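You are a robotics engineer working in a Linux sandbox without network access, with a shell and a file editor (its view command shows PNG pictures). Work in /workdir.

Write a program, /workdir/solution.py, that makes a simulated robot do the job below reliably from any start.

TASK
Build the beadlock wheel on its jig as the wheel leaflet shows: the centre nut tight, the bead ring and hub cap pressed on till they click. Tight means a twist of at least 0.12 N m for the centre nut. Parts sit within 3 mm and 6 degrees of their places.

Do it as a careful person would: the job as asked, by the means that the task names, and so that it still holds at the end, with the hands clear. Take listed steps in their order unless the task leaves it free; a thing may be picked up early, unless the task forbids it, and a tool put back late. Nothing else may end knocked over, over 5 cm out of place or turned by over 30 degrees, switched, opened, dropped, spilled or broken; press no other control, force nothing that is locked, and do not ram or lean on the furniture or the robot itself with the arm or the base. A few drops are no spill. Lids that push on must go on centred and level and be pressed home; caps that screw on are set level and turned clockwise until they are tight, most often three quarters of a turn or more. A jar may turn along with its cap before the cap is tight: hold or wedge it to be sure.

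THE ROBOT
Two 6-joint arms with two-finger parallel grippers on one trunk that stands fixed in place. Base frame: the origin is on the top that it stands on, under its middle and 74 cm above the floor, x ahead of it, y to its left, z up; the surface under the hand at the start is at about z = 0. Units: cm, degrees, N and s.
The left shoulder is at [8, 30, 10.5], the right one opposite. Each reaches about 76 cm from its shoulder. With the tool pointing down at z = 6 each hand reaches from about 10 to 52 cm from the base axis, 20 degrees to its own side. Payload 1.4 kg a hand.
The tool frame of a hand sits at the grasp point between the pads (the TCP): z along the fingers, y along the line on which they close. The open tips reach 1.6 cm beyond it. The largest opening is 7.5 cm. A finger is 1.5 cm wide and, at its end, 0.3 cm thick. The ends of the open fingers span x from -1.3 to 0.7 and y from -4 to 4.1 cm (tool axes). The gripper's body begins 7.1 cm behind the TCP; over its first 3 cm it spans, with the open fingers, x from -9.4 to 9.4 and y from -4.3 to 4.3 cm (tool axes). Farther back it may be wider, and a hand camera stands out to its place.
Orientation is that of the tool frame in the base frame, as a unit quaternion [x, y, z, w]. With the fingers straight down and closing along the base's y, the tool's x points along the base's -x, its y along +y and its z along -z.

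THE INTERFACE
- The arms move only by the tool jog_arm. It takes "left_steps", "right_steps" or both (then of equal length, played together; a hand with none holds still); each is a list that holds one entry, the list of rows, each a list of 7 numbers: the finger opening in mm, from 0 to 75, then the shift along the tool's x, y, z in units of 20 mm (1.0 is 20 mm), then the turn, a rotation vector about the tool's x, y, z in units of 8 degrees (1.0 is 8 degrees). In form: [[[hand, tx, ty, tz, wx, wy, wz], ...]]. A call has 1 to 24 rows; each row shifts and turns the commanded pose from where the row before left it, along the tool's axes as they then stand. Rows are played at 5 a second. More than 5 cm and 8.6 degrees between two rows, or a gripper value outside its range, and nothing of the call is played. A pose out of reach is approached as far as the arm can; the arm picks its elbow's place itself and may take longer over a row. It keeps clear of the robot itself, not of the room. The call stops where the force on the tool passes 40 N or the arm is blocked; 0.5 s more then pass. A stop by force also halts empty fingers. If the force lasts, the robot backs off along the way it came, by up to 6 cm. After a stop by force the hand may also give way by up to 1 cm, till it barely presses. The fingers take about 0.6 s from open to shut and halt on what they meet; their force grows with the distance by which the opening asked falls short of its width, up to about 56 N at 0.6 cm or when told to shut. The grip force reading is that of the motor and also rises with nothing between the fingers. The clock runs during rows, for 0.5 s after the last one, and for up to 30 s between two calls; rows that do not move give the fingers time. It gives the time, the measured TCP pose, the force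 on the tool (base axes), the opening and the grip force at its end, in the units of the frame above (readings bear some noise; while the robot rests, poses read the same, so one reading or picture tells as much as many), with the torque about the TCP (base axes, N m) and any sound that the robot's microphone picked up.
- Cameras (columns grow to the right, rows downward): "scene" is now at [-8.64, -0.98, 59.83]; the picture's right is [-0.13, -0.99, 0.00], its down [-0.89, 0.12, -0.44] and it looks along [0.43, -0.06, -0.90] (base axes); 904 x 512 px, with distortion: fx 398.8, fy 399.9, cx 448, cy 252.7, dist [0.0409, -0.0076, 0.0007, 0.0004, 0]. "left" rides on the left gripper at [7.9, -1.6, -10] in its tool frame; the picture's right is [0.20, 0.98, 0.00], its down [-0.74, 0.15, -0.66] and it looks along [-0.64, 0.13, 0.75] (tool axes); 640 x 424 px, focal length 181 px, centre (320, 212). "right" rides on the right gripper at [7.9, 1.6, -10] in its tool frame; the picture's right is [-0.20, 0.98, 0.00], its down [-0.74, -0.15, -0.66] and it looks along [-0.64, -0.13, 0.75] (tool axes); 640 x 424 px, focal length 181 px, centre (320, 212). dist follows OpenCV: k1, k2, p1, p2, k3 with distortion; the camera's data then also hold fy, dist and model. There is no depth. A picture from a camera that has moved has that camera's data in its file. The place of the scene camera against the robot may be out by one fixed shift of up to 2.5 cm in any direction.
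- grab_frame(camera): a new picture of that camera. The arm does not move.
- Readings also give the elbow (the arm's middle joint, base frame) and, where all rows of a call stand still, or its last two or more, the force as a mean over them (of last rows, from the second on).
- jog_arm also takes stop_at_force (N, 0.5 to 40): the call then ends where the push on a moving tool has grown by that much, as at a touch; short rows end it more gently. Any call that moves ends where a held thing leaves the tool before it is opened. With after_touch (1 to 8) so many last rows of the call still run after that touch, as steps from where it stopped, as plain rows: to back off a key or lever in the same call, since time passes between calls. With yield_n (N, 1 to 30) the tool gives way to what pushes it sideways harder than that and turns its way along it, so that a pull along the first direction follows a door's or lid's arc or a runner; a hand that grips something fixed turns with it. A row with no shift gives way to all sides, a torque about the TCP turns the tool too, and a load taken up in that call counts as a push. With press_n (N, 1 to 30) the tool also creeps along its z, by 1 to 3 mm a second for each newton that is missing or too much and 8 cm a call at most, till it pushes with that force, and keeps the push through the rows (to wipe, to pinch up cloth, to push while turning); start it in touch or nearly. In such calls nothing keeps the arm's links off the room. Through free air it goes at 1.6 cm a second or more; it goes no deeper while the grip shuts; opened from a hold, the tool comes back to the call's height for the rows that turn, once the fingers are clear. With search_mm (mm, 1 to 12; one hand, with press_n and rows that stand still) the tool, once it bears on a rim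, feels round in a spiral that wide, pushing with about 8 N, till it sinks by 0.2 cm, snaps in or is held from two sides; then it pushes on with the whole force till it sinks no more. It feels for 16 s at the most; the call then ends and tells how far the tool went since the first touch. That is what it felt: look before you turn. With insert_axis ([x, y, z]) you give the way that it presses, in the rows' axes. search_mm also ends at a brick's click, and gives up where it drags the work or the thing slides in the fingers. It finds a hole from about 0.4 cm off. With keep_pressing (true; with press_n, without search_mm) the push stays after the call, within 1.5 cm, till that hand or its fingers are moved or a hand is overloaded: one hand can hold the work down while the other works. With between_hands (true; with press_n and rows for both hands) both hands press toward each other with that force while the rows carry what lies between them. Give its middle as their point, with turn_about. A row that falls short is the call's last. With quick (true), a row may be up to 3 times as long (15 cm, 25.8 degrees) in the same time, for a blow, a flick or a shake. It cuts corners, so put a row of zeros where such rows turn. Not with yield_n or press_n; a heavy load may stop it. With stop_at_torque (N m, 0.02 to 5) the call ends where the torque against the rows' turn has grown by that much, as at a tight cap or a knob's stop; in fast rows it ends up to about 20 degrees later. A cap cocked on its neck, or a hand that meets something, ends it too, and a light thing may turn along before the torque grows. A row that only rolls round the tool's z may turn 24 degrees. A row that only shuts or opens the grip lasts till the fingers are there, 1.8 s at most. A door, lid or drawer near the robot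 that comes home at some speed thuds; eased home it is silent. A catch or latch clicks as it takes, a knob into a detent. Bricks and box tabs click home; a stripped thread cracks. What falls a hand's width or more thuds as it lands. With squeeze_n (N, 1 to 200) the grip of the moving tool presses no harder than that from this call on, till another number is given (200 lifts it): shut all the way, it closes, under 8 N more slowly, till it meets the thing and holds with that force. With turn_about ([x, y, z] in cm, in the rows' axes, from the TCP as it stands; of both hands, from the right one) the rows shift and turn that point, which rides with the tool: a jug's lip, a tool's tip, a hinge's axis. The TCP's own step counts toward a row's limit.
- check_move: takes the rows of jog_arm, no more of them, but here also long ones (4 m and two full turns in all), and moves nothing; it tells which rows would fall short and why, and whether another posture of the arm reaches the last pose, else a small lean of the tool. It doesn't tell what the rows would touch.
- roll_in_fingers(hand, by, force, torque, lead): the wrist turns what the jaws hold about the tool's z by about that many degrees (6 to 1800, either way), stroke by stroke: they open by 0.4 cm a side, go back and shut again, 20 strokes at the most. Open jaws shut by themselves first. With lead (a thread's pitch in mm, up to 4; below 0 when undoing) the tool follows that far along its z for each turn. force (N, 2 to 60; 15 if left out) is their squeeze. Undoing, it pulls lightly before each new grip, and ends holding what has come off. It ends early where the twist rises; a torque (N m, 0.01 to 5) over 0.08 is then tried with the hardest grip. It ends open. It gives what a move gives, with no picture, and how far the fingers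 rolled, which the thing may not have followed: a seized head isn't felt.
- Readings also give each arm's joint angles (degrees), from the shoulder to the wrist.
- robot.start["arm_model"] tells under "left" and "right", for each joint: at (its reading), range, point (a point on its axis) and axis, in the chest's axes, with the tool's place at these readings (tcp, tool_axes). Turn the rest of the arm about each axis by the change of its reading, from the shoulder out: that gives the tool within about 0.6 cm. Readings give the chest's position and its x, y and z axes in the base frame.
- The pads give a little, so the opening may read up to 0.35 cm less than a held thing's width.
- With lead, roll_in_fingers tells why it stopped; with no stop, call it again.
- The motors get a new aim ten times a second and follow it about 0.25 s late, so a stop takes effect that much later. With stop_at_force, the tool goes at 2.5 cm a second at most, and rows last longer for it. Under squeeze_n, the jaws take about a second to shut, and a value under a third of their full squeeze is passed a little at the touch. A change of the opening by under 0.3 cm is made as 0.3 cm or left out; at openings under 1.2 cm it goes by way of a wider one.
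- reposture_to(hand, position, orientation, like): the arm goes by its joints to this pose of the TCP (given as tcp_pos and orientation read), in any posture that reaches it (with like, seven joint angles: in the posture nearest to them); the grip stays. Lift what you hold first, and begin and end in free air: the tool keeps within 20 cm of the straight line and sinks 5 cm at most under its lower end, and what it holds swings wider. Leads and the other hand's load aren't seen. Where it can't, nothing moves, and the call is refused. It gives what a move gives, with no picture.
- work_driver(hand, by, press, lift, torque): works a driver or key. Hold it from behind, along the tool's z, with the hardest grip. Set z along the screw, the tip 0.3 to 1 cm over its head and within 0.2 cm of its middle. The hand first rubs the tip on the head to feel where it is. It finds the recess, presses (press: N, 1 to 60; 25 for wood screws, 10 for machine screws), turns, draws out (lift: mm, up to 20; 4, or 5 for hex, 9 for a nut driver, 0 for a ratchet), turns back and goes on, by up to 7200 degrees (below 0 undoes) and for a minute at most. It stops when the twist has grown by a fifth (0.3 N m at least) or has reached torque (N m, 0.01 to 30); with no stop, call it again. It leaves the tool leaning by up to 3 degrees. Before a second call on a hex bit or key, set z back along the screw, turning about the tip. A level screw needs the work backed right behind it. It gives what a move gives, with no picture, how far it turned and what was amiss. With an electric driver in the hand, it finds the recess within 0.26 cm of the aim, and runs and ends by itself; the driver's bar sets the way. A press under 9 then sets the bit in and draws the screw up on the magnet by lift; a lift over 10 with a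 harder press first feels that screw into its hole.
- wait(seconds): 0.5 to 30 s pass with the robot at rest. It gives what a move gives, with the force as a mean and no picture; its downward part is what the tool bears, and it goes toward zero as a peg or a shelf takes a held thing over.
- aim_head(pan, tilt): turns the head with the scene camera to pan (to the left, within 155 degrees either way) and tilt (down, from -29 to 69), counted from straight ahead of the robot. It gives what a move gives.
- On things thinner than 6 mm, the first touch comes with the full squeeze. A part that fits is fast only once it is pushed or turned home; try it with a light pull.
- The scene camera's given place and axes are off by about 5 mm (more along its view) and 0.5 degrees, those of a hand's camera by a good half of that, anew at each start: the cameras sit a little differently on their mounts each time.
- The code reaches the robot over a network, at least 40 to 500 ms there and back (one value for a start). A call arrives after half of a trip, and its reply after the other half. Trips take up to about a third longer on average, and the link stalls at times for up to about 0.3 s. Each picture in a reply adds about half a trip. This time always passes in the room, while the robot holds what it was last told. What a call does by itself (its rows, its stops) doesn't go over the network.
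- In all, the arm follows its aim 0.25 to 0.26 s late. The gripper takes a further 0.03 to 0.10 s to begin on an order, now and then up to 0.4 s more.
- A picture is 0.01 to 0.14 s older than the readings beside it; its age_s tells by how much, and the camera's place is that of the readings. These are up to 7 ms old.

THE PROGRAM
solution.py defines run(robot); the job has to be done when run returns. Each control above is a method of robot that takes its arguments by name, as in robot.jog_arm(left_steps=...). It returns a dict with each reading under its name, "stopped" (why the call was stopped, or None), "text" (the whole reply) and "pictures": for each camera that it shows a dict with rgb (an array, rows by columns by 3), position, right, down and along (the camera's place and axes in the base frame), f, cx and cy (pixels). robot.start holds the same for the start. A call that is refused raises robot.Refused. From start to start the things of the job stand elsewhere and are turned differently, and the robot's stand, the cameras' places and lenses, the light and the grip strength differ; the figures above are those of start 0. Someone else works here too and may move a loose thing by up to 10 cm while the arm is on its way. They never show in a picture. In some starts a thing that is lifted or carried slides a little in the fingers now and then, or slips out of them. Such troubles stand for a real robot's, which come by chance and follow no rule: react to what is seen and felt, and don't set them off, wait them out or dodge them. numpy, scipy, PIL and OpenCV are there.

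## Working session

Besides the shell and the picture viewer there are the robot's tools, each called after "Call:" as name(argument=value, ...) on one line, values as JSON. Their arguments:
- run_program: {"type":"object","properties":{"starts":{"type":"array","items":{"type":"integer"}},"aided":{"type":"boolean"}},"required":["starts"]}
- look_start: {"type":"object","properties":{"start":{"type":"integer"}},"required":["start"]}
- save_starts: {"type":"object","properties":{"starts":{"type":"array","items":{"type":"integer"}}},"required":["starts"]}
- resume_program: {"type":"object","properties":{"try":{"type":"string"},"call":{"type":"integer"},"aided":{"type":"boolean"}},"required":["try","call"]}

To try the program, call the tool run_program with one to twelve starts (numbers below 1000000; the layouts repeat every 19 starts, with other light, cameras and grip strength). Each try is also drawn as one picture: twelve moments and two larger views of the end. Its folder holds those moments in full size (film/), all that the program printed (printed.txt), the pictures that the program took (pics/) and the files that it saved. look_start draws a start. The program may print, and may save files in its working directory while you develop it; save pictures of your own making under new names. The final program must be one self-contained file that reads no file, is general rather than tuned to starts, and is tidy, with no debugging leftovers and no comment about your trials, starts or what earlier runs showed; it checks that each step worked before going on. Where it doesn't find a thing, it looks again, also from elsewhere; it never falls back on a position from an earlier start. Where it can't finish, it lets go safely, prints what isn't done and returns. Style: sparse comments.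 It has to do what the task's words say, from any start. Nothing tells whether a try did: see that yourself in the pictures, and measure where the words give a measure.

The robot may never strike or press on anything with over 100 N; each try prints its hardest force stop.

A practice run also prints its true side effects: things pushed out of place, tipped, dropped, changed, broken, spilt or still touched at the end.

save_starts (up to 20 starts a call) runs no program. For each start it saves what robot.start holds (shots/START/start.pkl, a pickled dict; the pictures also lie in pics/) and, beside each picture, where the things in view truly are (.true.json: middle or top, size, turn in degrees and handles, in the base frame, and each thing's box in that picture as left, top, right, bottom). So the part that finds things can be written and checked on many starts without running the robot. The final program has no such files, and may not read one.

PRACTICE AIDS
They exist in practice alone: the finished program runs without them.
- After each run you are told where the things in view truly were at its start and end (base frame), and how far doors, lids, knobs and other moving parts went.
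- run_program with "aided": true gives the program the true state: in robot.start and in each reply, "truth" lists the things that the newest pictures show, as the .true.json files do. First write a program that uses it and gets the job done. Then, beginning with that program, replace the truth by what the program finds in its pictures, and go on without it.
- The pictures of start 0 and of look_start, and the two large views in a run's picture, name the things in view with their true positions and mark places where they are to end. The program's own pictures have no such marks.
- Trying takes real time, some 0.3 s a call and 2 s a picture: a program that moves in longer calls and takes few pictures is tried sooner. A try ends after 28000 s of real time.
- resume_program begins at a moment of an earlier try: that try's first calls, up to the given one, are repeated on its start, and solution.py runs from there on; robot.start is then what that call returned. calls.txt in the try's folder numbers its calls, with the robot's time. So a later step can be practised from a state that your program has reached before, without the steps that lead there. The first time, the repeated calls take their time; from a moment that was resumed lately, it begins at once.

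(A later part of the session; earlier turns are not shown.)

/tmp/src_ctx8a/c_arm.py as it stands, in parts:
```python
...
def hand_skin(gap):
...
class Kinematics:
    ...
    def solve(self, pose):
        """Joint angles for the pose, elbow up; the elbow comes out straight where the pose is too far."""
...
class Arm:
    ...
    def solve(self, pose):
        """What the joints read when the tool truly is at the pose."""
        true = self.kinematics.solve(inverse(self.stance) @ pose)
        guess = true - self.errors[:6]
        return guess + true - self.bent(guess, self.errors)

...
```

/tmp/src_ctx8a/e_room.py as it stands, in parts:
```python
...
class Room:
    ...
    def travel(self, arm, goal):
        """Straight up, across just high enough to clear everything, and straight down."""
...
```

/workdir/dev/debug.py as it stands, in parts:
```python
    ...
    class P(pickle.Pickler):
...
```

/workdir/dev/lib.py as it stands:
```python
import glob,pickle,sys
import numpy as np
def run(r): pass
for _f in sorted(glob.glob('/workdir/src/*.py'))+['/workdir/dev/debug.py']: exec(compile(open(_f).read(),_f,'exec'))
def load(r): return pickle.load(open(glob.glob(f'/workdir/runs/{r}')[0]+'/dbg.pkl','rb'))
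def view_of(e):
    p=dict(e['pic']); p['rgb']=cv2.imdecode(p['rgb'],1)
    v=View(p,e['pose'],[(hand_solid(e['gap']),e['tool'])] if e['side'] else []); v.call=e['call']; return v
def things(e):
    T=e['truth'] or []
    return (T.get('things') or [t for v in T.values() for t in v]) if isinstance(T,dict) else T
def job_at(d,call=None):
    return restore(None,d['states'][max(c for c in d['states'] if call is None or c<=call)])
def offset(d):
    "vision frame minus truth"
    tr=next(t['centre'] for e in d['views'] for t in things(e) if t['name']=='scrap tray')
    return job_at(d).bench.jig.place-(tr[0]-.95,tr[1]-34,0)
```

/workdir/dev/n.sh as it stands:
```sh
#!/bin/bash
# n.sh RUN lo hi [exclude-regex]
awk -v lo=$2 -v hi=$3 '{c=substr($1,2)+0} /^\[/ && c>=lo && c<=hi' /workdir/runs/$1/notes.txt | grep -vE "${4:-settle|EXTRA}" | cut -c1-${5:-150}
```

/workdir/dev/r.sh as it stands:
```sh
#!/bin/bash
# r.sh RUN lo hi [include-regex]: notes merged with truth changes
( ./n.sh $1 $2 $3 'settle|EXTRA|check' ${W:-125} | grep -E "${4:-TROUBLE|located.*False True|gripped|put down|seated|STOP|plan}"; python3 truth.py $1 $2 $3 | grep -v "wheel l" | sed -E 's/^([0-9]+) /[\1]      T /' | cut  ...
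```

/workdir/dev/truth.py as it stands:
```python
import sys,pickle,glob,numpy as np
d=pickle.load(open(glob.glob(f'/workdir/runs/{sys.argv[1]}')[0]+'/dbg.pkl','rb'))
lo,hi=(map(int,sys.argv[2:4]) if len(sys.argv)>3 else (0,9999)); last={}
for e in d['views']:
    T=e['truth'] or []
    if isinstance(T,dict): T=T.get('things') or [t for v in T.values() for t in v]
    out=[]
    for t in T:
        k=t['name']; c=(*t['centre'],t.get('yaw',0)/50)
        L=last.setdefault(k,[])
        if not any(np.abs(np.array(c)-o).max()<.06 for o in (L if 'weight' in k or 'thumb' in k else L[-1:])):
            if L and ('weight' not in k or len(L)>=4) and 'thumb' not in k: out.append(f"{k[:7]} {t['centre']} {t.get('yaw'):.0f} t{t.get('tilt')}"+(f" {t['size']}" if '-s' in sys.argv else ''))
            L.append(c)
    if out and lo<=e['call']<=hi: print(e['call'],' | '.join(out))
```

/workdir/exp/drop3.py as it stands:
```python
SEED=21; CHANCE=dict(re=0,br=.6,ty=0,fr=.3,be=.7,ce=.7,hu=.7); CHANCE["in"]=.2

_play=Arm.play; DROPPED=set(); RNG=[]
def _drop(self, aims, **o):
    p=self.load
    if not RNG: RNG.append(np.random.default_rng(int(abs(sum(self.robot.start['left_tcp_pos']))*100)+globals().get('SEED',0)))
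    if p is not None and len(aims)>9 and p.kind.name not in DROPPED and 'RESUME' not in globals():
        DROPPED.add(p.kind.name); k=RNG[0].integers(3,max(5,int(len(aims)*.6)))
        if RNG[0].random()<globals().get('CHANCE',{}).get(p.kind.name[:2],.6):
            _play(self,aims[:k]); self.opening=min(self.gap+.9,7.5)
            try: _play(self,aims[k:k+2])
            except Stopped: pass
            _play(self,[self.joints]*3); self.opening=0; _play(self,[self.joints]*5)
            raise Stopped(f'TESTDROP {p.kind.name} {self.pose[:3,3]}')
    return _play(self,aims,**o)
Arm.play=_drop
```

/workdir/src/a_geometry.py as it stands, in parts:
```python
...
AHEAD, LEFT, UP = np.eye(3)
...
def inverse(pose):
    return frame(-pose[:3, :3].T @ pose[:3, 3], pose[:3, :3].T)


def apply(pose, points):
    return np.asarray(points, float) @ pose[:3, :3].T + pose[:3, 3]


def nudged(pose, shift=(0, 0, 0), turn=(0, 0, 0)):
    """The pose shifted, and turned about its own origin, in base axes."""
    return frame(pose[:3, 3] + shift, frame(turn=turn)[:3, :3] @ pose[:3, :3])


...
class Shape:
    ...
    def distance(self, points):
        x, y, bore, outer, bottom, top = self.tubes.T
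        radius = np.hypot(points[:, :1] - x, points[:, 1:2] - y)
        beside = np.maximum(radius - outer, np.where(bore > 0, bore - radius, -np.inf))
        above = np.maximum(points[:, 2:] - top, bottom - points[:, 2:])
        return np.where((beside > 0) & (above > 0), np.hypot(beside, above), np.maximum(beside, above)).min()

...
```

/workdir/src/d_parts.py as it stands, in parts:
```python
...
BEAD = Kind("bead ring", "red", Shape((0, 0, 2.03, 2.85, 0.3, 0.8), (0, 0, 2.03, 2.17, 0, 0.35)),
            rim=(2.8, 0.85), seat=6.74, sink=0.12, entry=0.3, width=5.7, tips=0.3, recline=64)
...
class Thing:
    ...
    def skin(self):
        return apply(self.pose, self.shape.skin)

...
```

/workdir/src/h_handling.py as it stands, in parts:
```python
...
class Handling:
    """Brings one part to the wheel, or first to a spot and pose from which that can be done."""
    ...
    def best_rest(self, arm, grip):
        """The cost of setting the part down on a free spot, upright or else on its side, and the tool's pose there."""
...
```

Call:
run_program(starts=[54,55,56,57,59,60], aided=true)

```text
start 54: the program ran to its end; ended at 1584 s after 599 calls; force stops 0; side effects: none; picture: runs/045_start54/film.png
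truly, at the start (base frame, cm): rear rim half middle [27.4, 16.2, 3.3], turned -40.0 degrees; brass weight middle [35.4, -4.1, 1.1], turned -40.0 degrees; brass weight middle [30.9, -3.2, 1.1], turned 119.0 degrees; brass weight middle [44.8, -5.2, 1.1], turned -3.0 degrees; brass weight middle [16.3, 7.9, 1.1], turned -1.0 degrees; inner ring middle [14.5, 22.8, 1.3], turned -150.0 degrees; crawler tyre middle [40.4, 17.6, 2.0], turned -179.0 degrees; front rim half middle [10.1, 1.4, 1.0], turned -138.0 degrees; bead ring middle [24.0, -7.6, 0.5], turned 69.0 degrees; centre nut middle [28.5, -14.5, 0.5], turned -74.0 degrees; hub cap middle [11.1, 14.8, 0.6], turned 89.0 degrees; thumb nut middle [37.2, 36.9, 0.6], turned -90.0 degrees; thumb nut middle [37.2, 41.9, 0.6], turned -90.0 degrees; scrap tray middle [25.2, 37.9, 1.1], turned -90.0 degrees; gearbox cover middle [36.7, 52.4, 1.7], turned -90.0 degrees; gearbox leaflet middle [58.1, 53.4, 13.3], turned -90.0 degrees
truly, at the end (base frame, cm): rear rim half middle [24.5, 1.9, 5.7], turned -8.0 degrees; inner ring middle [24.5, 2.3, 4.0], turned -83.0 degrees; crawler tyre middle [24.6, 2.0, 4.7], turned 143.0 degrees; front rim half middle [24.5, 1.7, 6.3], turned -37.0 degrees; bead ring middle [24.5, 1.5, 7.1], turned 60.0 degrees; centre nut middle [27.4, -3.6, 1.0], turned -150.0 degrees; hub cap middle [11.1, 14.8, 0.6], turned 89.0 degrees; scrap tray middle [25.2, 37.9, 1.1], turned -90.0 degrees; thumb nut middle [37.2, 36.9, 0.6], turned -90.0 degrees; thumb nut middle [37.2, 41.9, 0.6], turned -90.0 degrees; gearbox cover middle [36.7, 52.4, 1.7], turned -90.0 degrees; gearbox leaflet middle [58.1, 53.4, 13.3], turned -90.0 degrees
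Trouble: stopped in row 8 (left hand): the held thing left the tool; the commanded pose is now the measured one.
Trouble: TESTDROP brass weight [24.97  2.68 13.48].
Trouble: TESTDROP centre nut [26.35  0.38 12.17].
Trouble: the centre nut is not where it was.
Trouble: the centre nut was not found.
Trouble: the centre nut was not found.
Not done: fit the centre nut, tighten the centre nut, fit the hub cap, press the hub cap home.
calls 599 pics 152 cpu 502

start 55: the program ran to its end; ended at 1081 s after 497 calls; force stops 0; side effects: none; picture: runs/045_start55/film.png
truly, at the start (base frame, cm): rear rim half middle [46.7, -3.4, 3.3], turned -170.0 degrees; brass weight middle [29.8, -16.8, 1.1], turned -34.0 degrees; brass weight middle [22.9, -19.9, 1.1], turned -78.0 degrees; brass weight middle [25.9, 12.8, 1.1], turned 136.0 degrees; brass weight middle [19.1, 5.6, 1.1], turned 121.0 degrees; inner ring middle [30.7, 19.3, 1.3], turned 139.0 degrees; crawler tyre middle [43.6, 17.2, 2.0], turned -101.0 degrees; front rim half middle [27.5, -8.8, 1.0], turned -121.0 degrees; bead ring middle [11.3, 8.3, 0.5], turned -96.0 degrees; centre nut middle [41.7, 6.8, 0.5], turned 156.0 degrees; hub cap middle [16.5, -1.7, 0.6], turned -137.0 degrees; thumb nut middle [42.2, 36.9, 0.6], turned -90.0 degrees; thumb nut middle [42.2, 41.9, 0.6], turned -90.0 degrees; scrap tray middle [30.2, 37.9, 1.1], turned -90.0 degrees; gearbox cover middle [41.7, 52.4, 1.7], turned -90.0 degrees; gearbox leaflet middle [63.1, 53.4, 13.3], turned -90.0 degrees
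truly, at the end (base frame, cm): rear rim half middle [29.2, 3.9, 5.5], turned -90.0 degrees; brass weight middle [30.2, 5.0, 4.0], turned -5.0 degrees; inner ring middle [29.2, 3.9, 3.8], turned 123.0 degrees; crawler tyre middle [29.3, 3.9, 4.5], turned -117.0 degrees; front rim half middle [29.2, 3.9, 6.1], turned -153.0 degrees; bead ring middle [29.2, 3.9, 7.0], turned -78.0 degrees; centre nut middle [29.2, 3.9, 7.6], turned 149.0 degrees; hub cap middle [29.2, 3.9, 8.8], turned -76.0 degrees; scrap tray middle [30.2, 37.9, 1.1], turned -90.0 degrees; thumb nut middle [42.2, 36.9, 0.6], turned -90.0 degrees; thumb nut middle [42.2, 41.9, 0.6], turned -90.0 degrees; gearbox cover middle [41.7, 52.4, 1.7], turned -90.0 degrees
Trouble: TESTDROP bead ring [17.8   5.52 10.37].
Trouble: TESTDROP hub cap [19.89 -0.98  9.69].
The wheel is built.
calls 497 pics 87 cpu 96

start 56: the program ran to its end; ended at 1262 s after 594 calls; force stops 0; side effects: none; picture: runs/045_start56/film.png
truly, at the start (base frame, cm): rear rim half middle [44.2, -5.6, 3.3], turned 178.0 degrees; brass weight middle [26.3, -5.4, 1.1], turned -78.0 degrees; brass weight middle [24.5, -21.8, 1.1], turned -61.0 degrees; brass weight middle [33.1, -11.0, 1.1], turned 66.0 degrees; brass weight middle [31.9, -14.7, 1.1], turned -130.0 degrees; inner ring middle [29.0, 22.7, 1.3], turned -88.0 degrees; crawler tyre middle [40.6, 9.2, 2.0], turned 135.0 degrees; front rim half middle [20.6, 14.1, 1.0], turned 36.0 degrees; bead ring middle [15.0, -9.4, 0.5], turned 2.0 degrees; centre nut middle [9.0, -1.8, 0.5], turned -74.0 degrees; hub cap middle [36.5, -19.9, 0.6], turned -103.0 degrees; thumb nut middle [42.2, 36.9, 0.6], turned -90.0 degrees; scrap tray middle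 [30.2, 37.9, 1.1], turned -90.0 degrees; thumb nut middle [42.2, 41.9, 0.6], turned -90.0 degrees; gearbox cover middle [41.7, 52.4, 1.7], turned -90.0 degrees; gearbox leaflet middle [63.1, 53.4, 13.3], turned -90.0 degrees
truly, at the end (base frame, cm): rear rim half middle [29.2, 3.9, 5.5], turned -180.0 degrees; brass weight middle [30.2, 5.0, 4.0], turned 5.0 degrees; brass weight middle [28.1, 2.9, 4.0], turned -116.0 degrees; inner ring middle [29.1, 3.9, 3.8], turned -102.0 degrees; crawler tyre middle [29.2, 3.9, 4.5], turned 148.0 degrees; front rim half middle [29.1, 3.9, 6.1], turned -20.0 degrees; bead ring middle [29.1, 3.9, 7.0], turned 24.0 degrees; centre nut middle [29.2, 3.9, 7.6], turned -61.0 degrees; hub cap middle [29.2, 3.9, 8.8], turned -42.0 degrees; scrap tray middle [30.2, 37.9, 1.1], turned -90.0 degrees; thumb nut middle [42.2, 36.9, 0.6], turned -90.0 degrees; gearbox cover middle [41.7, 52.4, 1.7], turned -90.0 degrees
Trouble: TESTDROP brass weight [33.76 -1.37  9.78].
Trouble: TESTDROP bead ring [25.83 -2.08 10.05].
Trouble: TESTDROP centre nut [17.09 -1.26  4.67].
Trouble: TESTDROP hub cap [ 37.39 -15.62   4.95].
The wheel is built.
calls 594 pics 100 cpu 145

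start 57: the program ran to its end; ended at 1414 s after 639 calls; force stops 0; side effects: none; picture: runs/045_start57/film.png
truly, at the start (base frame, cm): rear rim half middle [32.8, 15.9, 3.3], turned -74.0 degrees; brass weight middle [32.5, -8.9, 1.1], turned 11.0 degrees; brass weight middle [34.1, -4.5, 1.1], turned -111.0 degrees; brass weight middle [18.6, 0.1, 1.1], turned -89.0 degrees; brass weight middle [34.2, -25.6, 1.1], turned -179.0 degrees; inner ring middle [9.7, 6.4, 1.3], turned -72.0 degrees; crawler tyre middle [45.9, 16.9, 2.0], turned -179.0 degrees; front rim half middle [39.4, 2.5, 1.0], turned -169.0 degrees; bead ring middle [48.2, 4.0, 0.5], turned 155.0 degrees; centre nut middle [12.5, -11.5, 0.5], turned -163.0 degrees; hub cap middle [41.9, -5.8, 0.6], turned -73.0 degrees; thumb nut middle [42.2, 36.9, 0.6], turned -90.0 degrees; thumb nut middle [42.2, 41.9, 0.6], turned -90.0 degrees; scrap tray middle [30.2, 37.9, 1.1], turned -90.0 degrees; gearbox cover middle [41.7, 52.4, 1.7], turned -90.0 degrees; gearbox leaflet middle [63.1, 53.4, 13.3], turned -90.0 degrees
truly, at the end (base frame, cm): rear rim half middle [29.2, 3.9, 5.5], turned -90.0 degrees; brass weight middle [30.2, 4.9, 4.0], turned 22.0 degrees; inner ring middle [29.2, 3.9, 3.8], turned -58.0 degrees; crawler tyre middle [29.2, 3.8, 4.5], turned 149.0 degrees; front rim half middle [29.2, 3.9, 6.1], turned -152.0 degrees; bead ring middle [29.2, 3.9, 7.0], turned 45.0 degrees; centre nut middle [29.2, 3.9, 7.6], turned -72.0 degrees; hub cap middle [29.2, 3.9, 8.8], turned -39.0 degrees; scrap tray middle [30.2, 37.9, 1.1], turned -90.0 degrees; thumb nut middle [42.2, 36.9, 0.6], turned -90.0 degrees; gearbox cover middle [41.7, 52.4, 1.7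], turned -90.0 degrees
Trouble: TESTDROP brass weight [28.77  1.95 13.23].
Trouble: TESTDROP front rim half [35.56  1.91 11.45].
Trouble: TESTDROP bead ring [30.28  2.41 12.71].
Trouble: TESTDROP centre nut [22.35 -0.18 10.56].
Trouble: TESTDROP hub cap [29.9   2.57 12.47].
The wheel is built.
calls 639 pics 107 cpu 183

start 59: the program ran to its end; ended at 1385 s after 585 calls; force stops 0; side effects: none; picture: runs/045_start59/film.png
truly, at the start (base frame, cm): rear rim half middle [24.3, -11.2, 3.3], turned 50.0 degrees; brass weight middle [22.3, -1.3, 1.1], turned 158.0 degrees; brass weight middle [32.3, -4.3, 1.1], turned 96.0 degrees; brass weight middle [35.6, 12.2, 1.1], turned 177.0 degrees; brass weight middle [41.1, 13.5, 1.1], turned 42.0 degrees; inner ring middle [23.9, 14.0, 1.3], turned -82.0 degrees; crawler tyre middle [35.9, 22.9, 2.0], turned 82.0 degrees; front rim half middle [41.6, 1.3, 1.0], turned -82.0 degrees; bead ring middle [16.7, 5.1, 0.5], turned 43.0 degrees; centre nut middle [40.3, 9.2, 0.5], turned -20.0 degrees; hub cap middle [25.9, -19.9, 0.6], turned -166.0 degrees; thumb nut middle [42.2, 36.9, 0.6], turned -90.0 degrees; thumb nut middle [42.2, 41.9, 0.6], turned -90.0 degrees; scrap tray middle [30.2, 37.9, 1.1], turned -90.0 degrees; gearbox cover middle [41.7, 52.4, 1.7], turned -90.0 degrees; gearbox leaflet middle [63.1, 53.4, 13.3], turned -90.0 degrees
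truly, at the end (base frame, cm): rear rim half middle [29.2, 3.9, 5.5], turned 90.0 degrees; brass weight middle [28.2, 2.9, 4.0], turned -66.0 degrees; brass weight middle [30.3, 4.9, 4.0], turned 129.0 degrees; inner ring middle [29.3, 3.9, 3.8], turned -97.0 degrees; crawler tyre middle [29.3, 4.0, 4.5], turned 98.0 degrees; front rim half middle [29.2, 4.0, 6.1], turned -94.0 degrees; bead ring middle [29.2, 4.0, 7.0], turned 43.0 degrees; centre nut middle [29.2, 3.9, 7.6], turned -20.0 degrees; hub cap middle [29.2, 3.9, 8.8], turned -126.0 degrees; scrap tray middle [30.2, 37.9, 1.1], turned -90.0 degrees; thumb nut middle [42.2, 36.9, 0.6], turned -90.0 degrees; thumb nut middle [42.2, 41.9, 0.6], turned -90.0 degrees; gearbox cover middle [41.7, 52.4, 1.7], turned -90.0 degrees
Trouble: TESTDROP brass weight [29.33  3.41 13.34].
Trouble: TESTDROP inner ring [23.78 12.83  4.96].
Trouble: TESTDROP front rim half [29.32  4.09 13.17].
Trouble: TESTDROP hub cap [30.03 -8.9   8.41].
The wheel is built.
calls 585 pics 101 cpu 198

start 60: the program ran to its end; ended at 1171 s after 483 calls; force stops 0; side effects: none; picture: runs/045_start60/film.png
truly, at the start (base frame, cm): rear rim half middle [39.7, -0.7, 3.3], turned -73.0 degrees; brass weight middle [15.9, 11.2, 1.1], turned -148.0 degrees; brass weight middle [34.7, -11.1, 1.1], turned 156.0 degrees; brass weight middle [31.6, -16.7, 1.1], turned 167.0 degrees; brass weight middle [47.2, 1.1, 1.1], turned 132.0 degrees; inner ring middle [26.2, 20.9, 1.3], turned -162.0 degrees; crawler tyre middle [43.7, 23.3, 2.0], turned -180.0 degrees; front rim half middle [11.4, -2.9, 1.0], turned -140.0 degrees; bead ring middle [38.3, 9.1, 0.5], turned 73.0 degrees; centre nut middle [46.1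, 9.0, 0.5], turned -32.0 degrees; hub cap middle [31.0, -13.4, 0.6], turned 68.0 degrees; thumb nut middle [42.2, 36.9, 0.6], turned -90.0 degrees; thumb nut middle [42.2, 41.9, 0.6], turned -90.0 degrees; scrap tray middle [30.2, 37.9, 1.1], turned -90.0 degrees; gearbox cover middle [41.7, 52.4, 1.7], turned -90.0 degrees; gearbox leaflet middle [63.1, 53.4, 13.3], turned -90.0 degrees
truly, at the end (base frame, cm): rear rim half middle [32.0, -1.5, 4.4], turned -112.0 degrees; brass weight middle [31.3, 0.2, 3.5], turned 70.0 degrees; inner ring middle [31.8, -1.0, 2.8], turned 120.0 degrees; crawler tyre middle [31.9, -1.1, 3.5], turned 165.0 degrees; front rim half middle [32.1, -1.7, 5.0], turned -106.0 degrees; bead ring middle [27.6, 9.8, 1.1], turned -25.0 degrees; centre nut middle [46.1, 9.0, 0.5], turned -32.0 degrees; hub cap middle [31.0, -13.4, 0.6], turned 68.0 degrees; scrap tray middle [30.2, 37.9, 1.1], turned -90.0 degrees; thumb nut middle [42.2, 41.9, 0.6], turned -90.0 degrees; gearbox cover middle [41.7, 52.4, 1.7], turned -90.0 degrees
Trouble: TESTDROP brass weight [26.7  -8.51  7.69].
Trouble: TESTDROP bead ring [32.17  6.46 12.53].
Trouble: the bead ring does not seem to be in its place.
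Trouble: stopped in row 2 (left hand): the held thing left the tool; the commanded pose is now the measured one.
Trouble: the bead ring is not where it was.
Trouble: the bead ring is in the fingers' way.
Trouble: the bead ring is in the fingers' way.
Trouble: the bead ring is in the fingers' way.
Trouble: the bead ring is in the fingers' way.
Not done: fit the bead ring, press the bead ring home, fit the centre nut, tighten the centre nut, fit the hub cap, press the hub cap home.
calls 483 pics 108 cpu 258
```

```bash
cd /workdir/dev; grep -n "=====\|TROUBLE" ../runs/045_start54/notes.txt | cut -d: -f2- | cut -c1-110 | tail -22; echo; grep "=====\|TROUBLE" ../runs/045_start60/notes.txt | cut -c1-110 | tail -22
```

```text
[66] ===== again
[99] ===== fit the brass weight
[110] TROUBLE TESTDROP brass weight [24.97  2.68 13.48]
[117] ===== again
[148] ===== fit the brass weight
[172] ===== fit the brass weight
[197] ===== fit the brass weight
[225] ===== fit the brass weight
[249] ===== fit the inner ring
[293] ===== fit the tyre
[314] ===== fit the front rim half
[348] ===== fit the bead ring
[368] ===== press the bead ring home
[381] ===== fit the centre nut
[394] TROUBLE TESTDROP centre nut [26.35  0.38 12.17]
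[406] ===== again
[446] TROUBLE the centre nut is not where it was
[451] ===== again
[526] TROUBLE the centre nut was not found
[526] ===== again
[596] TROUBLE the centre nut was not found
[596] ===== end

[166] ===== fit the brass weight
[189] ===== fit the inner ring
[209] ===== fit the tyre
[229] ===== fit the front rim half
[257] ===== fit the bead ring
[268] TROUBLE TESTDROP bead ring [32.17  6.46 12.53]
[275] ===== again
[302] ===== fit the bead ring
[332] TROUBLE the bead ring does not seem to be in its place
[332] ===== again
[353] TROUBLE stopped in row 2 (left hand): the held thing left the tool; the commanded pose is now the measur
[358] ===== again
[368] TROUBLE the bead ring is not where it was
[368] ===== again
[387] TROUBLE the bead ring is in the fingers' way
[393] ===== again
[417] TROUBLE the bead ring is in the fingers' way
[423] ===== again
[447] TROUBLE the bead ring is in the fingers' way
[453] ===== again
[474] TROUBLE the bead ring is in the fingers' way
[474] ===== end
```

```bash
cd /workdir/dev; W=170 ./r.sh 045_start54 378 530 'TROUBLE|gripped|put down|located|plan|track centre|STOP|RESYNC' | head -40; echo; W=190 ./r.sh 045_start60 257 395 'TROUBLE|gripped|put down|located|plan|track bead|STOP|RESYNC|grip |work|seated' | head -60
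```

```text
[381] plan centre nut right True 1.28 pitch 8.00 [ 32. 7. 122. 45. 91. 27.]
[384] track centre nut [0.06 0.1 0. ] [0. 0. 0.] 0.45 0.45 16
[384] plan centre nut right True 0.78 pitch 8.00 [ 32. 7. 121. 45. 91. 27.]
[384] T bead ri [24.2, 3.9, 7.0] 70 t0
[389] gripped 2.05 21.30 [-0.71 -0.85 0.33]
[390] T centre [28.5, -14.6, 0.5] -75 t0
[394] TROUBLE TESTDROP centre nut [26.35 0.38 12.17]
[409] T centre [27.1, -2.4, 1.0] 59 t90
[415] located nothing
[425] located nothing
[435] located centre nut [27.18 -2.85 1. ] 90.00 0.21 False True
[440] plan centre nut left False 60.06 pitch 32.00 [ 76. 23. 113. 40. 121. -101.]
[444] track centre nut [ 0.13 -0.09 0. ] [0. 0. 0.] -0.02 -0.02 19
[444] T rear ri [24.7, 2.0, 6.2] 1 t28 | brass w [25.6, 3.7, 5.3] -40 t28 | brass w [23.5, 3.6, 5.4] 115 t28 | brass w [25.6, 1.8, 4.3] -82 t28 | inner r [24.6, 2.8,
[446] track centre nut [-0.47 -0.63 0. ] [0. 0. 0.] 0.02 0.02 22
[446] TROUBLE the centre nut is not where it was
[446] T rear ri [24.3, 1.9, 5.7] -9 t15 | brass w [25.6, 3.1, 4.6] -52 t15 | brass w [25.3, 1.1, 4.0] -91 t15 | inner r [24.4, 2.3, 4.1] -83 t15 | crawler [24.4, 2.0
[455] T rear ri [24.5, 1.9, 5.7] -8 t14 | brass w [25.7, 3.1, 4.4] -52 t14 | brass w [25.4, 1.1, 3.9] -91 t14 | inner r [24.5, 2.3, 4.0] -83 t14 | crawler [24.6, 2.0
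[462] located nothing
[466] RESYNC [ 0.01 0.58 -1.27 0.84 -0.23 0.32] [0.9 1. 0.7]
[474] located nothing
[482] RESYNC [-0.07 -3.43 7.81 -4.07 -0.16 -0.02] [ 0.5 0.2 -0.6]
[485] RESYNC [-0.02 0.97 -2.85 1.29 -0.14 0.08] [ 0.3 -0.1 0.7]
[487] located nothing
[491] T brass w [23.6, 3.4, 4.5] 104 t14
[499] located nothing
[508] located nothing
[516] located nothing
[522] T brass w [23.3, 1.4, 4.0] 8 t14
[526] located nothing
[526] TROUBLE the centre nut was not found

[257] seated front rim half [0.6 0.4 0.6] [ 0. -0.2 -0. ] 0.17 0.17
[257] plan bead ring left True 1.18 pitch 0.00 [30. 34. 84. 59. 87. 27.]
[257] T front r [29.2, 3.9, 6.1] -90 t0
[259] track bead ring [0.05 0.01 0. ] [0. 0. 0.] 0.45 0.45 16
[259] plan bead ring left True 0.68 pitch 0.00 [30. 34. 84. 59. 87. 27.]
[263] gripped 5.70 24.40 [ 0.24 -0.58 0.65]
[264] grip [-0.1 0.3 0. ] [ 0. -0. 0.] 0.27 5.70
[268] TROUBLE TESTDROP bead ring [32.17 6.46 12.53]
[277] T bead ri [39.9, 9.7, 0.5] -180 t180
[283] located bead ring [38.85 10.79 0.4 ] 180.00 0.55 False True
[283] plan bead ring right False 56.14 pitch 39.00 [ 42. 61. 38. 75. 51. -85.]
[286] RESYNC [-0.2 1.32 -3.23 1.89 0.06 -0.24] [-1.4 0.1 -0.7]
[288] track bead ring [-0.01 0.15 0. ] [0. 0. 0.] 0.45 0.45 14
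[288] plan bead ring right False 55.66 pitch 39.00 [ 42. 62. 37. 75. 51. -85.]
[289] RESYNC [ 0.07 -1.39 3.56 -2.18 0.05 0.12] [-0.8 0.4 0.5]
[293] gripped 5.70 23.90 [0.17 0.45 1.71]
[294] grip [-1.9 -0.5 1.5] [ 0. -0. 0.] 0.27 5.70
[294] T bead ri [40.0, 9.8, 0.6] -180 t180
[297] put down [14.61 -7.53 2.42] 81.86 59.00 [-0.77 -0.46 3.8 ] [-0.8 -0.9 4. ]
[307] T rear ri [31.8, -1.2, 4.5] -113 t19 | brass w [32.2, -2.1, 2.6] 166 t19 | brass w [33.0, -0.2, 3.1] 144 t19 | brass w [30.3, -1.4, 3.1] 134 t19 | brass w [31.1, 0.5, 3.6] 69 t19 
[313] located bead ring [18.11 -9.09 0.4 ] 0.00 0.47 False True
[314] plan bead ring left True 1.36 pitch 0.00 [69. 41. 72. 64. 87. 41.]
[316] track bead ring [-0.04 0.09 0. ] [0. 0. 0.] 0.48 0.48 16
[317] plan bead ring left True 0.88 pitch 0.00 [69. 41. 72. 64. 87. 40.]
[321] gripped 5.63 23.10 [1.08 0.45 1.47]
[322] grip [-0.6 0.2 -0. ] [ 0. 0. -0.] 0.40 5.63
[322] T bead ri [18.7, -9.4, 0.5] 104 t0
[325] grip [-0.4 0.1 -0.2] [-0. -0. 0.] 0.42 5.63
[325] T bead ri [29.2, 3.9, 7.9] 91 t0
[326] work 0 0.78 -> [ 0. -2.6 0.6] [ 0.8 -1.5 5.3] 5.63
[332] seated bead ring [0.5 0.4 0. ] [-0.2 -0. -0. ] 0.01 0.00
[332] TROUBLE the bead ring does not seem to be in its place
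[332] T rear ri [32.0, -1.5, 4.4] -112 t19 | brass w [32.4, -2.4, 2.5] 167 t19 | brass w [33.2, -0.5, 3.0] 145 t19 | brass w [30.5, -1.7, 3.0] 135 t19 | brass w [31.3, 0.2, 3.5] 70 t19 
[340] located bead ring [25.3 9.9 1.16] 23.09 0.28 False True
[344] plan bead ring left False 20.51 pitch 38.45 [ 48. -20. 150. 9. 86. -14.]
[347] track bead ring [ 0.09 -0.18 0. ] [0. 0. 0.] 0.31 0.31 15
[349] plan bead ring left False 21.98 pitch 38.44 [ 48. -20. 149. 9. 86. -14.]
[353] STOP stopped in row 2 (left hand): the held thing left the tool; the commanded pose is now the measured one [24.85 10.38 2.63] [-1.5 -0.4 0.7] [0. 0.02 0. ] 3.66
[353] TROUBLE stopped in row 2 (left hand): the held thing left the tool; the commanded pose is now the measured one
[363] plan bead ring left False 23.98 pitch 38.44 [ 48. -20. 149. 9. 86. -14.]
[366] track bead ring [0.72 0.25 0. ] [0. 0. 0.] 0.10 0.10 15
[366] T bead ri [27.6, 9.8, 1.1] -25 t166
[368] track bead ring [0.69 0.28 0. ] [0. 0. 0.] 0.12 0.12 19
[368] TROUBLE the bead ring is not where it was
[377] located bead ring [26.61 10.42 0.86] 167.21 0.42 False True
[377] plan bead ring right False 70.74 pitch 39.00 [ 67. 22. 108. 16. 111. 26.]
[381] track bead ring [0.45 0.39 0. ] [0. 0. 0.] 0.27 0.27 15
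[381] plan bead ring right False 69.30 pitch 39.00 [ 67. 23. 106. 16. 111. 26.]
[387] TROUBLE the bead ring is in the fingers' way
[390] RESYNC [-0.49 1.97 1.43 0.32 -1.33 -0.02] [ 0.2 0.1 -0.1]
```

```bash
cd /workdir/dev; cat > t.py <<'E'
from lib import *
r,lo,hi=sys.argv[1],int(sys.argv[2]),int(sys.argv[3]); d=load(r); j=job_at(d,lo); A={a.side:a for a in j.room.arms}
print('wheel',j.bench.wheel.place,'offset',offset(d))
for c,side,rows,aim,q,_,f,tq,pose,gap in d['trace']:
    if lo<=c<=hi:
        a=A[side]; pts=apply(pose,hand_skin(round(gap,1)))
        print(c,side[0],rows,pose[:3,3].round(1),'q',q.round(),'aim-q',(aim-q).round(1),'f',f,'gap',gap,'clear %.1f'%j.bench.wheel.distance(pts))
E
python3 t.py 045_start60 293 308 | tr -s ' '; python3 t.py 045_start54 435 448 | tr -s ' '; grep -E "^\[(29[3-9]|30[0-7])\]" ../runs/045_start60/notes.txt | cut -c1-200; grep -E "^\[(43[6-9]|44[0-6])\]" ../runs/045_start54/notes.txt | cut -c1-200
```

```text
wheel [28.35 4.64 -0. ] offset [-0.9 0.74 -0. ]
293 r 2 [39.3 10.4 1.9] q [ 42. 62. 36. 76. 51. -85.] aim-q [-0.1 -0.5 1.2 -0.9 0. -0.1] f [-0.2 -0.1 0.6] gap 5.7 clear 2.0
296 r 44 [15.9 -7.8 6.3] q [ 32. 33. 112. 81. 47. 30.] aim-q [-0.1 0.3 0.1 -0. -0. 0.1] f [ 1.1 -0.5 -1. ] gap 5.7 clear 4.3
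297 r 8 [15.8 -7.9 5.5] q [ 32. 34. 112. 80. 47. 30.] aim-q [-0.1 1.2 0.3 -1.3 0.1 0.6] f [-0.8 -0.9 4. ] gap 5.7 clear 4.4
298 r 1 [15.8 -8. 5.5] q [ 32. 34. 112. 80. 47. 30.] aim-q [ 0.1 0. 0. -0.1 -0.1 0.2] f [0.5 0.2 0.1] gap 5.7 clear 4.4
299 r 2 [15.9 -8. 5.5] q [ 32. 34. 112. 80. 47. 30.] aim-q [-0.1 0. 0.1 -0.1 -0.1 0.2] f [ 0.1 -0.2 0.1] gap 6.6 clear 3.9
300 r 5 [15.9 -7.9 7.1] q [ 32. 32. 111. 83. 47. 30.] aim-q [ 0.1 -0.4 0. -0.1 -0.1 0.2] f [ 0.5 0.1 -0.2] gap 6.6 clear 3.9
301 r 1 [15.9 -7.9 7. ] q [ 32. 32. 111. 83. 47. 30.] aim-q [-0.1 -0.1 0. 0. 0. 0. ] f [ 0.2 0.3 -0.9] gap 6.6 clear 3.9
302 r 2 [15.9 -7.9 7. ] q [ 32. 32. 111. 83. 47. 30.] aim-q [-0.1 -0.1 0. -0. 0. 0. ] f [ 1.4 0. -0.4] gap 7.5 clear 3.4
304 r 28 [ 24.1 -30.1 20.1] q [ -2. -20. 103. 82. 90. -4.] aim-q [ 0.1 -0.4 0.5 -0.3 0.4 0.3] f [-0.1 0.1 -0.3] gap 7.5 clear 27.7
306 l 38 [15.3 -2.2 16.5] q [ 64. -4. 102. 52. 55. -46.] aim-q [ 0.4 0.1 0.5 -0.4 -0. -0.1] f [ 0.7 -0.9 0.8] gap 7.45 clear 8.3
308 l 16 [14.6 -6.5 11.3] q [ 66. 22. 82. 74. 47. -93.] aim-q [ 0.2 0.3 0.2 -0.2 -0.2 -0.4] f [ 0.7 -0.3 -0.1] gap 7.45 clear 3.5
wheel [24.48 3.6 -0. ] offset [ 0.23 -0.3 -0. ]
436 r 20 [ 24. -29.9 20.2] q [ 0. -20. 103. 83. 88. -1.] aim-q [-0.4 -0. -0. 0.2 -0.3 -0.5] f [ 0. 0.4 -0.6] gap 7.51 clear 26.4
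443 l 52 [26.8 -5.1 7.1] q [ 77. 19. 108. 41. 124. -102.] aim-q [-0.5 2. 2.2 3.1 -2.8 0.8] f [ 0.6 -2.9 5. ] gap 5.83 clear -0.5
445 l 17 [26.3 -2.7 10. ] q [ 76. 16. 102. 57. 121. -102.] aim-q [ 0.5 0.1 -0.2 0.1 -0.3 0.4] f [ 1.3 -1. 1.9] gap 5.87 clear 1.3
447 l 1 [26.5 -2.7 10. ] q [ 76. 16. 102. 57. 121. -102.] aim-q [ 0.2 -0. 0. 0.1 -0. -0.1] f [ 0.6 -1.6 1.7] gap 5.87 clear 1.3
448 l 2 [26.5 -2.7 10. ] q [ 76. 16. 102. 57. 121. -101.] aim-q [ 0.1 -0. 0. 0.1 -0. -0.1] f [-0.3 -0.2 1.2] gap 5.87 clear 1.3
[293] gripped 5.70 23.90 [0.17 0.45 1.71]
[294]   grip [-1.9 -0.5  1.5] [ 0. -0.  0.] 0.27 5.70
[297] put down [14.61 -7.53  2.42] 81.86 59.00 [-0.77 -0.46  3.8 ] [-0.8 -0.9  4. ]
[302] ===== fit the bead ring
[437]   check every row is in reach
[438]   check every row is in reach
[439]   check every row is in reach
[440]   check every row is in reach
[440] plan centre nut left False 60.06 pitch 32.00 [  76.   23.  113.   40.  121. -101.]
[444]   track centre nut [ 0.13 -0.09  0.  ] [0. 0. 0.] -0.02 -0.02 19
[446]   track centre nut [-0.47 -0.63  0.  ] [0. 0. 0.] 0.02 0.02 22
[446] TROUBLE the centre nut is not where it was
```

```bash
cd /workdir/dev; python3 t.py 045_start60 275 293 | tr -s ' '; cat > t2.py <<'E'
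from lib import *
d=load('045_start60')
for e in d['views']:
    if 275<=e['call']<=310: print(e['call'],e['side'],[(t['name'][:6],np.round(t['centre'],1).tolist()) for t in things(e) if t['name'][:4] in('craw','bead')])
E
python3 t2.py; sed -n 283,308p ../runs/045_start60/calls.txt | cut -c1-100; ls ../runs/045_start60/film
```

```text
wheel [28.35 4.64 -0. ] offset [-0.9 0.74 -0. ]
275 l 2 [32.1 6.4 14.1] q [41. 29. 63. 84. 87. 13.] aim-q [-0. -0.1 0.2 -0. 0.1 -0. ] f [ 0.7 -0.4 0.6] gap 7.45 clear 4.1
276 l 17 [30.3 5.3 17.1] q [ 44. 11. 80. 69. 75. -37.] aim-q [-0. -0.5 0.6 -0.4 -0.2 -0.6] f [-0.3 -0.4 -0.5] gap 7.45 clear 6.8
278 l 12 [29.6 11.2 16.4] q [ 27. -10. 108. 53. 56. -48.] aim-q [-0.2 -0.2 0.3 -0.2 -0.4 -0.5] f [ 0.1 -0.4 -0.1] gap 7.45 clear 8.2
280 l 16 [27.1 8.5 16.3] q [ 47. -19. 118. 38. 90. 3.] aim-q [ 0.1 0. -0.2 0.2 0. 0.2] f [ 1.4 -0.3 0.4] gap 7.45 clear 6.6
282 l 16 [26.9 4.8 16.3] q [ 61. -3. 102. 54. 120. 51.] aim-q [ 0.2 0.5 -0.6 0.4 0.5 0.6] f [ 0.2 0.1 -1.2] gap 7.45 clear 6.8
284 l 20 [23.9 29.9 20. ] q [ 2. -20. 102. 80. 88. 1.] aim-q [-0.6 0.1 -0.1 0.4 -0.4 -0.6] f [ 0. -1.1 1.3] gap 7.45 clear 19.7
286 r 32 [39.5 10.2 4. ] q [ 42. 64. 28. 82. 51. -86.] aim-q [ 0.3 -1.6 3.5 -2.1 0.2 0. ] f [-1.4 0.1 -0.7] gap 7.45 clear 1.8
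287 r 4 [39.2 10.1 3.2] q [ 42. 62. 33. 79. 51. -85.] aim-q [ 0.1 0.4 -2.1 1.2 0.2 0.2] f [ 0.6 0.4 -0.9] gap 7.45 clear 1.3
289 r 5 [39.1 10.3 3.3] q [ 42. 62. 33. 79. 51. -85.] aim-q [ 0.1 1.6 -3.8 2.4 0.1 0.1] f [-0.8 0.4 0.5] gap 7.16 clear 1.5
290 r 4 [39.2 10.4 4. ] q [ 42. 65. 26. 84. 51. -86.] aim-q [ 0.1 -1.2 3.2 -2. -0.2 -0.1] f [-0.4 -0.7 -0.3] gap 7.16 clear 1.8
291 r 6 [39.3 10.4 1.8] q [ 42. 62. 37. 75. 51. -85.] aim-q [-0.1 -0.3 0.6 -0.4 -0. -0.1] f [-0.1 0.1 0.2] gap 7.16 clear 1.2
292 r 1 [39.3 10.4 1.8] q [ 42. 62. 37. 75. 51. -85.] aim-q [-0.1 -0.1 0.1 -0.2 0. 0.1] f [-0.7 0. 0. ] gap 7.16 clear 1.2
293 r 2 [39.3 10.4 1.9] q [ 42. 62. 36. 76. 51. -85.] aim-q [-0.1 -0.5 1.2 -0.9 0. -0.1] f [-0.2 -0.1 0.6] gap 5.7 clear 2.0
277 left [('crawle', [29.3, 3.8, 4.5]), ('bead r', [39.9, 9.7, 0.5])]
279 left [('crawle', [29.3, 3.8, 4.5]), ('bead r', [39.9, 9.7, 0.5])]
281 left [('crawle', [29.3, 3.8, 4.5]), ('bead r', [39.9, 9.7, 0.5])]
283 left [('crawle', [29.3, 3.8, 4.5]), ('bead r', [39.9, 9.7, 0.5])]
288 right [('crawle', [29.3, 3.8, 4.5]), ('bead r', [39.9, 9.7, 0.5])]
294 right [('crawle', [29.3, 3.8, 4.5]), ('bead r', [40.0, 9.8, 0.6])]
307 left [('crawle', [31.7, -0.8, 3.6]), ('bead r', [18.7, -9.5, 0.5])]
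309 left [('crawle', [31.7, -0.8, 3.6]), ('bead r', [18.7, -9.5, 0.5])]
283 575.7 s grab_frame
284 603.0 s jog_arm
285 608.6 s jog_arm
286 610.9 s jog_arm
287 612.3 s jog_arm
288 612.5 s grab_frame
289 615.4 s jog_arm
290 616.9 s jog_arm
291 618.8 s jog_arm
292 619.7 s jog_arm
293 621.4 s jog_arm
294 621.6 s grab_frame
295 627.8 s jog_arm
296 632.5 s jog_arm
297 634.8 s jog_arm
298 635.7 s jog_arm
299 637.0 s jog_arm
300 638.7 s jog_arm
301 639.5 s jog_arm
302 640.9 s jog_arm
303 646.6 s jog_arm
304 648.0 s jog_arm
305 653.6 s jog_arm
306 657.1 s jog_arm
307 657.2 s grab_frame
308 661.4 s jog_arm
00_0s.png
01_38s.png
02_86s.png
03_138s.png
04_200s.png
05_291s.png
06_404s.png
07_555s.png
08_785s.png
09_923s.png
10_1106s.png
11_1171s.png
```

View /workdir/runs/045_start60/film.png

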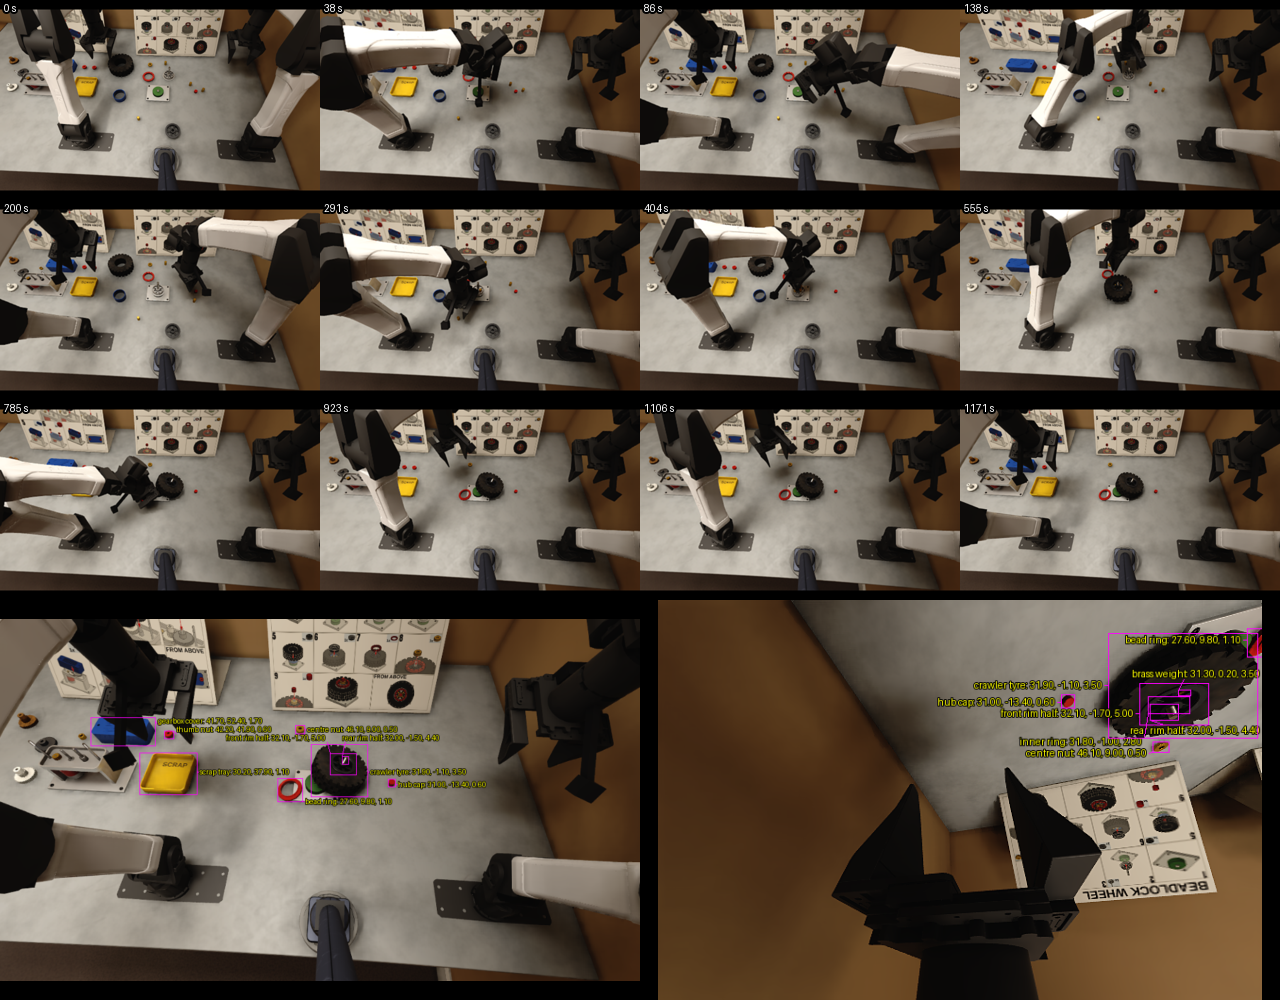

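```bash
cd /workdir/dev; cat > t2.py <<'E'
from lib import *
d=load('045_start60'); j=job_at(d,294); b=j.bench; a=j.room.arms[1]
tr=[t for t in d['trace'] if t[0]==293][0]; a.joints=tr[4]; a.aim=tr[3]; a.gap=5.7; a.opening=0
e=[e for e in d['views'] if e['call']==294][0]; part=[p for p in b.loose if p.kind is BEAD][0]; part.pose=e['got']; a.load=part; a.grip=inverse(a.pose)@part.pose
h=Handling(b,part); _,goal=h.best_rest(a,a.grip); P=[]
a.follow=lambda poses,**k:P.extend(poses)
j.room.travel(a,nudged(goal,1.2*UP))
for p in P:
    pts=apply(p,j.room.skin(a)); k=np.argmin([b.wheel.distance(x[None]) for x in pts]); q=a.solve(p)
    print(p[:3,3].round(1),q.round(),'clear %.1f'%b.wheel.distance(pts),j.room.skin(a)[k].round(1),pts[k].round(1))
E
python3 t2.py | tr -s ' '; sed -n '/^def eased/,/^class/p' ../src/a_geometry.py
```

```text
[39.2 10.4 2.4] [ 42. 63. 34. 78. 51. -85.] clear 2.1 [-2.5 4.4 -3.5] [35.8 7.6 6.7]
[39.2 10.4 3.2] [ 42. 63. 31. 80. 51. -85.] clear 2.3 [-2.5 4.4 -3.5] [35.8 7.6 7.5]
[39.2 10.4 4.1] [ 42. 65. 25. 84. 51. -85.] clear 2.6 [-2.2 3.9 -2.3] [36. 8.3 7.3]
[38.2 9. 9.9] [ 41. 55. 32. 84. 50. -79.] clear 2.4 [0.5 2.8 2. ] [35.3 8.4 8.1]
[37.1 7.7 9.9] [ 40. 53. 35. 85. 50. -74.] clear 1.9 [1. 2.7 1.7] [34.3 6.7 8.3]
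[36. 6.4 10. ] [ 40. 48. 46. 81. 49. -68.] clear 2.0 [-1.4 1.3 3.6] [33.2 8.9 8.4]
[34.8 5.1 11.1] [ 39. 44. 50. 81. 48. -63.] clear 2.8 [-1.6 -1. 3.7] [34.1 8.6 9.1]
[33.6 3.9 11.3] [ 38. 43. 53. 83. 48. -57.] clear 2.1 [-0.4 -2.7 2.7] [34.9 6.1 8.5]
[32.3 2.7 12.2] [ 38. 39. 57. 83. 47. -52.] clear 2.5 [-1.1 1.8 3.4] [29.5 5.3 11.1]
[31. 1.6 12.9] [ 37. 38. 59. 85. 47. -46.] clear 2.3 [-1.7 -0.4 3.8] [30.2 5. 10.6]
[29.7 0.5 12.9] [ 36. 34. 66. 83. 46. -41.] clear 1.8 [-1.6 -1. 3.7] [29.4 3.7 10.2]
[28.5 -0.5 12.9] [ 36. 33. 69. 84. 46. -36.] clear 2.1 [-1.6 -1. 3.7] [28.2 2.5 10. ]
[27.2 -1.4 12.2] [ 36. 33. 72. 85. 46. -30.] clear 1.9 [-0.4 -2.7 2.7] [27.8 -0.7 8.4]
[26. -2.3 12.2] [ 35. 31. 78. 83. 45. -25.] clear 1.9 [-0.8 -2.4 3.1] [26.2 -1.2 8.4]
[24.7 -3.1 12.2] [ 34. 30. 81. 84. 45. -20.] clear 2.3 [-1.4 -1.5 3.6] [24.4 -1.2 8.6]
[23.5 -3.9 11.5] [ 34. 30. 85. 85. 45. -14.] clear 2.7 [-1.9 -1. 3.3] [23.3 -1.7 8.2]
[22.4 -4.4 8. ] [34. 36. 88. 84. 47. -6.] clear 3.1 [-2.7 2.8 -1.3] [24.7 -1.3 9.4]
[21.3 -5.1 8. ] [34. 36. 91. 85. 47. 1.] clear 2.5 [-9.4 2.6 -7.1] [32.7 -1.3 8.5]
[20.2 -5.7 8. ] [34. 35. 95. 85. 47. 6.] clear 1.9 [-9.4 4.3 -7.1] [31.9 -1.2 8.2]
[19.1 -6.3 8. ] [33. 34. 99. 85. 47. 12.] clear 1.9 [-9.4 4.3 -7.1] [31. -2.7 6.9]
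[18. -6.8 6.5] [ 33. 35. 103. 83. 47. 19.] clear 2.1 [-4.8 5.8 -6.5] [27.1 -3. 7.7]
[16.9 -7.3 6.4] [ 32. 34. 107. 82. 47. 24.] clear 3.0 [-4.8 5.8 -6.5] [26.3 -4.1 6.5]
[16.3 -7.6 6.4] [ 32. 33. 110. 82. 47. 28.] clear 3.7 [-4.8 5.8 -6.5] [25.8 -4.7 6. ]
[16. -7.8 6.4] [ 32. 33. 111. 82. 47. 29.] clear 4.1 [-4.8 5.8 -6.5] [25.6 -5.1 5.7]
[15.9 -7.8 6.4] [ 32. 33. 111. 81. 47. 30.] clear 4.3 [-3.5 5.8 -6.5] [24.8 -5. 6.7]
[15.9 -7.8 6.3] [ 32. 33. 111. 81. 47. 30.] clear 4.3 [-3.5 5.8 -6.5] [24.8 -5. 6.7]
[15.9 -7.8 6.3] [ 32. 33. 111. 81. 47. 30.] clear 4.3 [-3.5 5.8 -6.5] [24.8 -5. 6.7]
[15.9 -7.8 6.3] [ 32. 33. 111. 81. 47. 30.] clear 4.3 [-3.5 5.8 -6.5] [24.8 -5. 6.7]
def eased(start, poses):
    """The same way, with its last stride slowed down."""
    shift, turn = difference(([start] + poses)[-2], poses[-1])
    return poses[:-1] + [nudged(poses[-1], shift * left, turn * left) for left in (0.45, 0.15, 0)]


def tilt_of(pose):
    return np.degrees(np.arccos(np.clip(pose[2, 2], -1, 1)))


def compass(count, phase=0):
    angles = np.radians(phase + np.arange(count) * 360 / count)
    return np.stack([np.cos(angles), np.sin(angles), np.zeros(count)], axis=1)


def lattice(*ticks):
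    return np.array(list(itertools.product(*ticks)), float)


def grid(reach, step):
    """Level offsets that fill a disc."""
    ticks = np.arange(-int(reach / step), int(reach / step) + 1) * step
    offsets = lattice(ticks, ticks, [0])
    return offsets[norm(offsets) <= reach + 1e-6]


class Shape:
```

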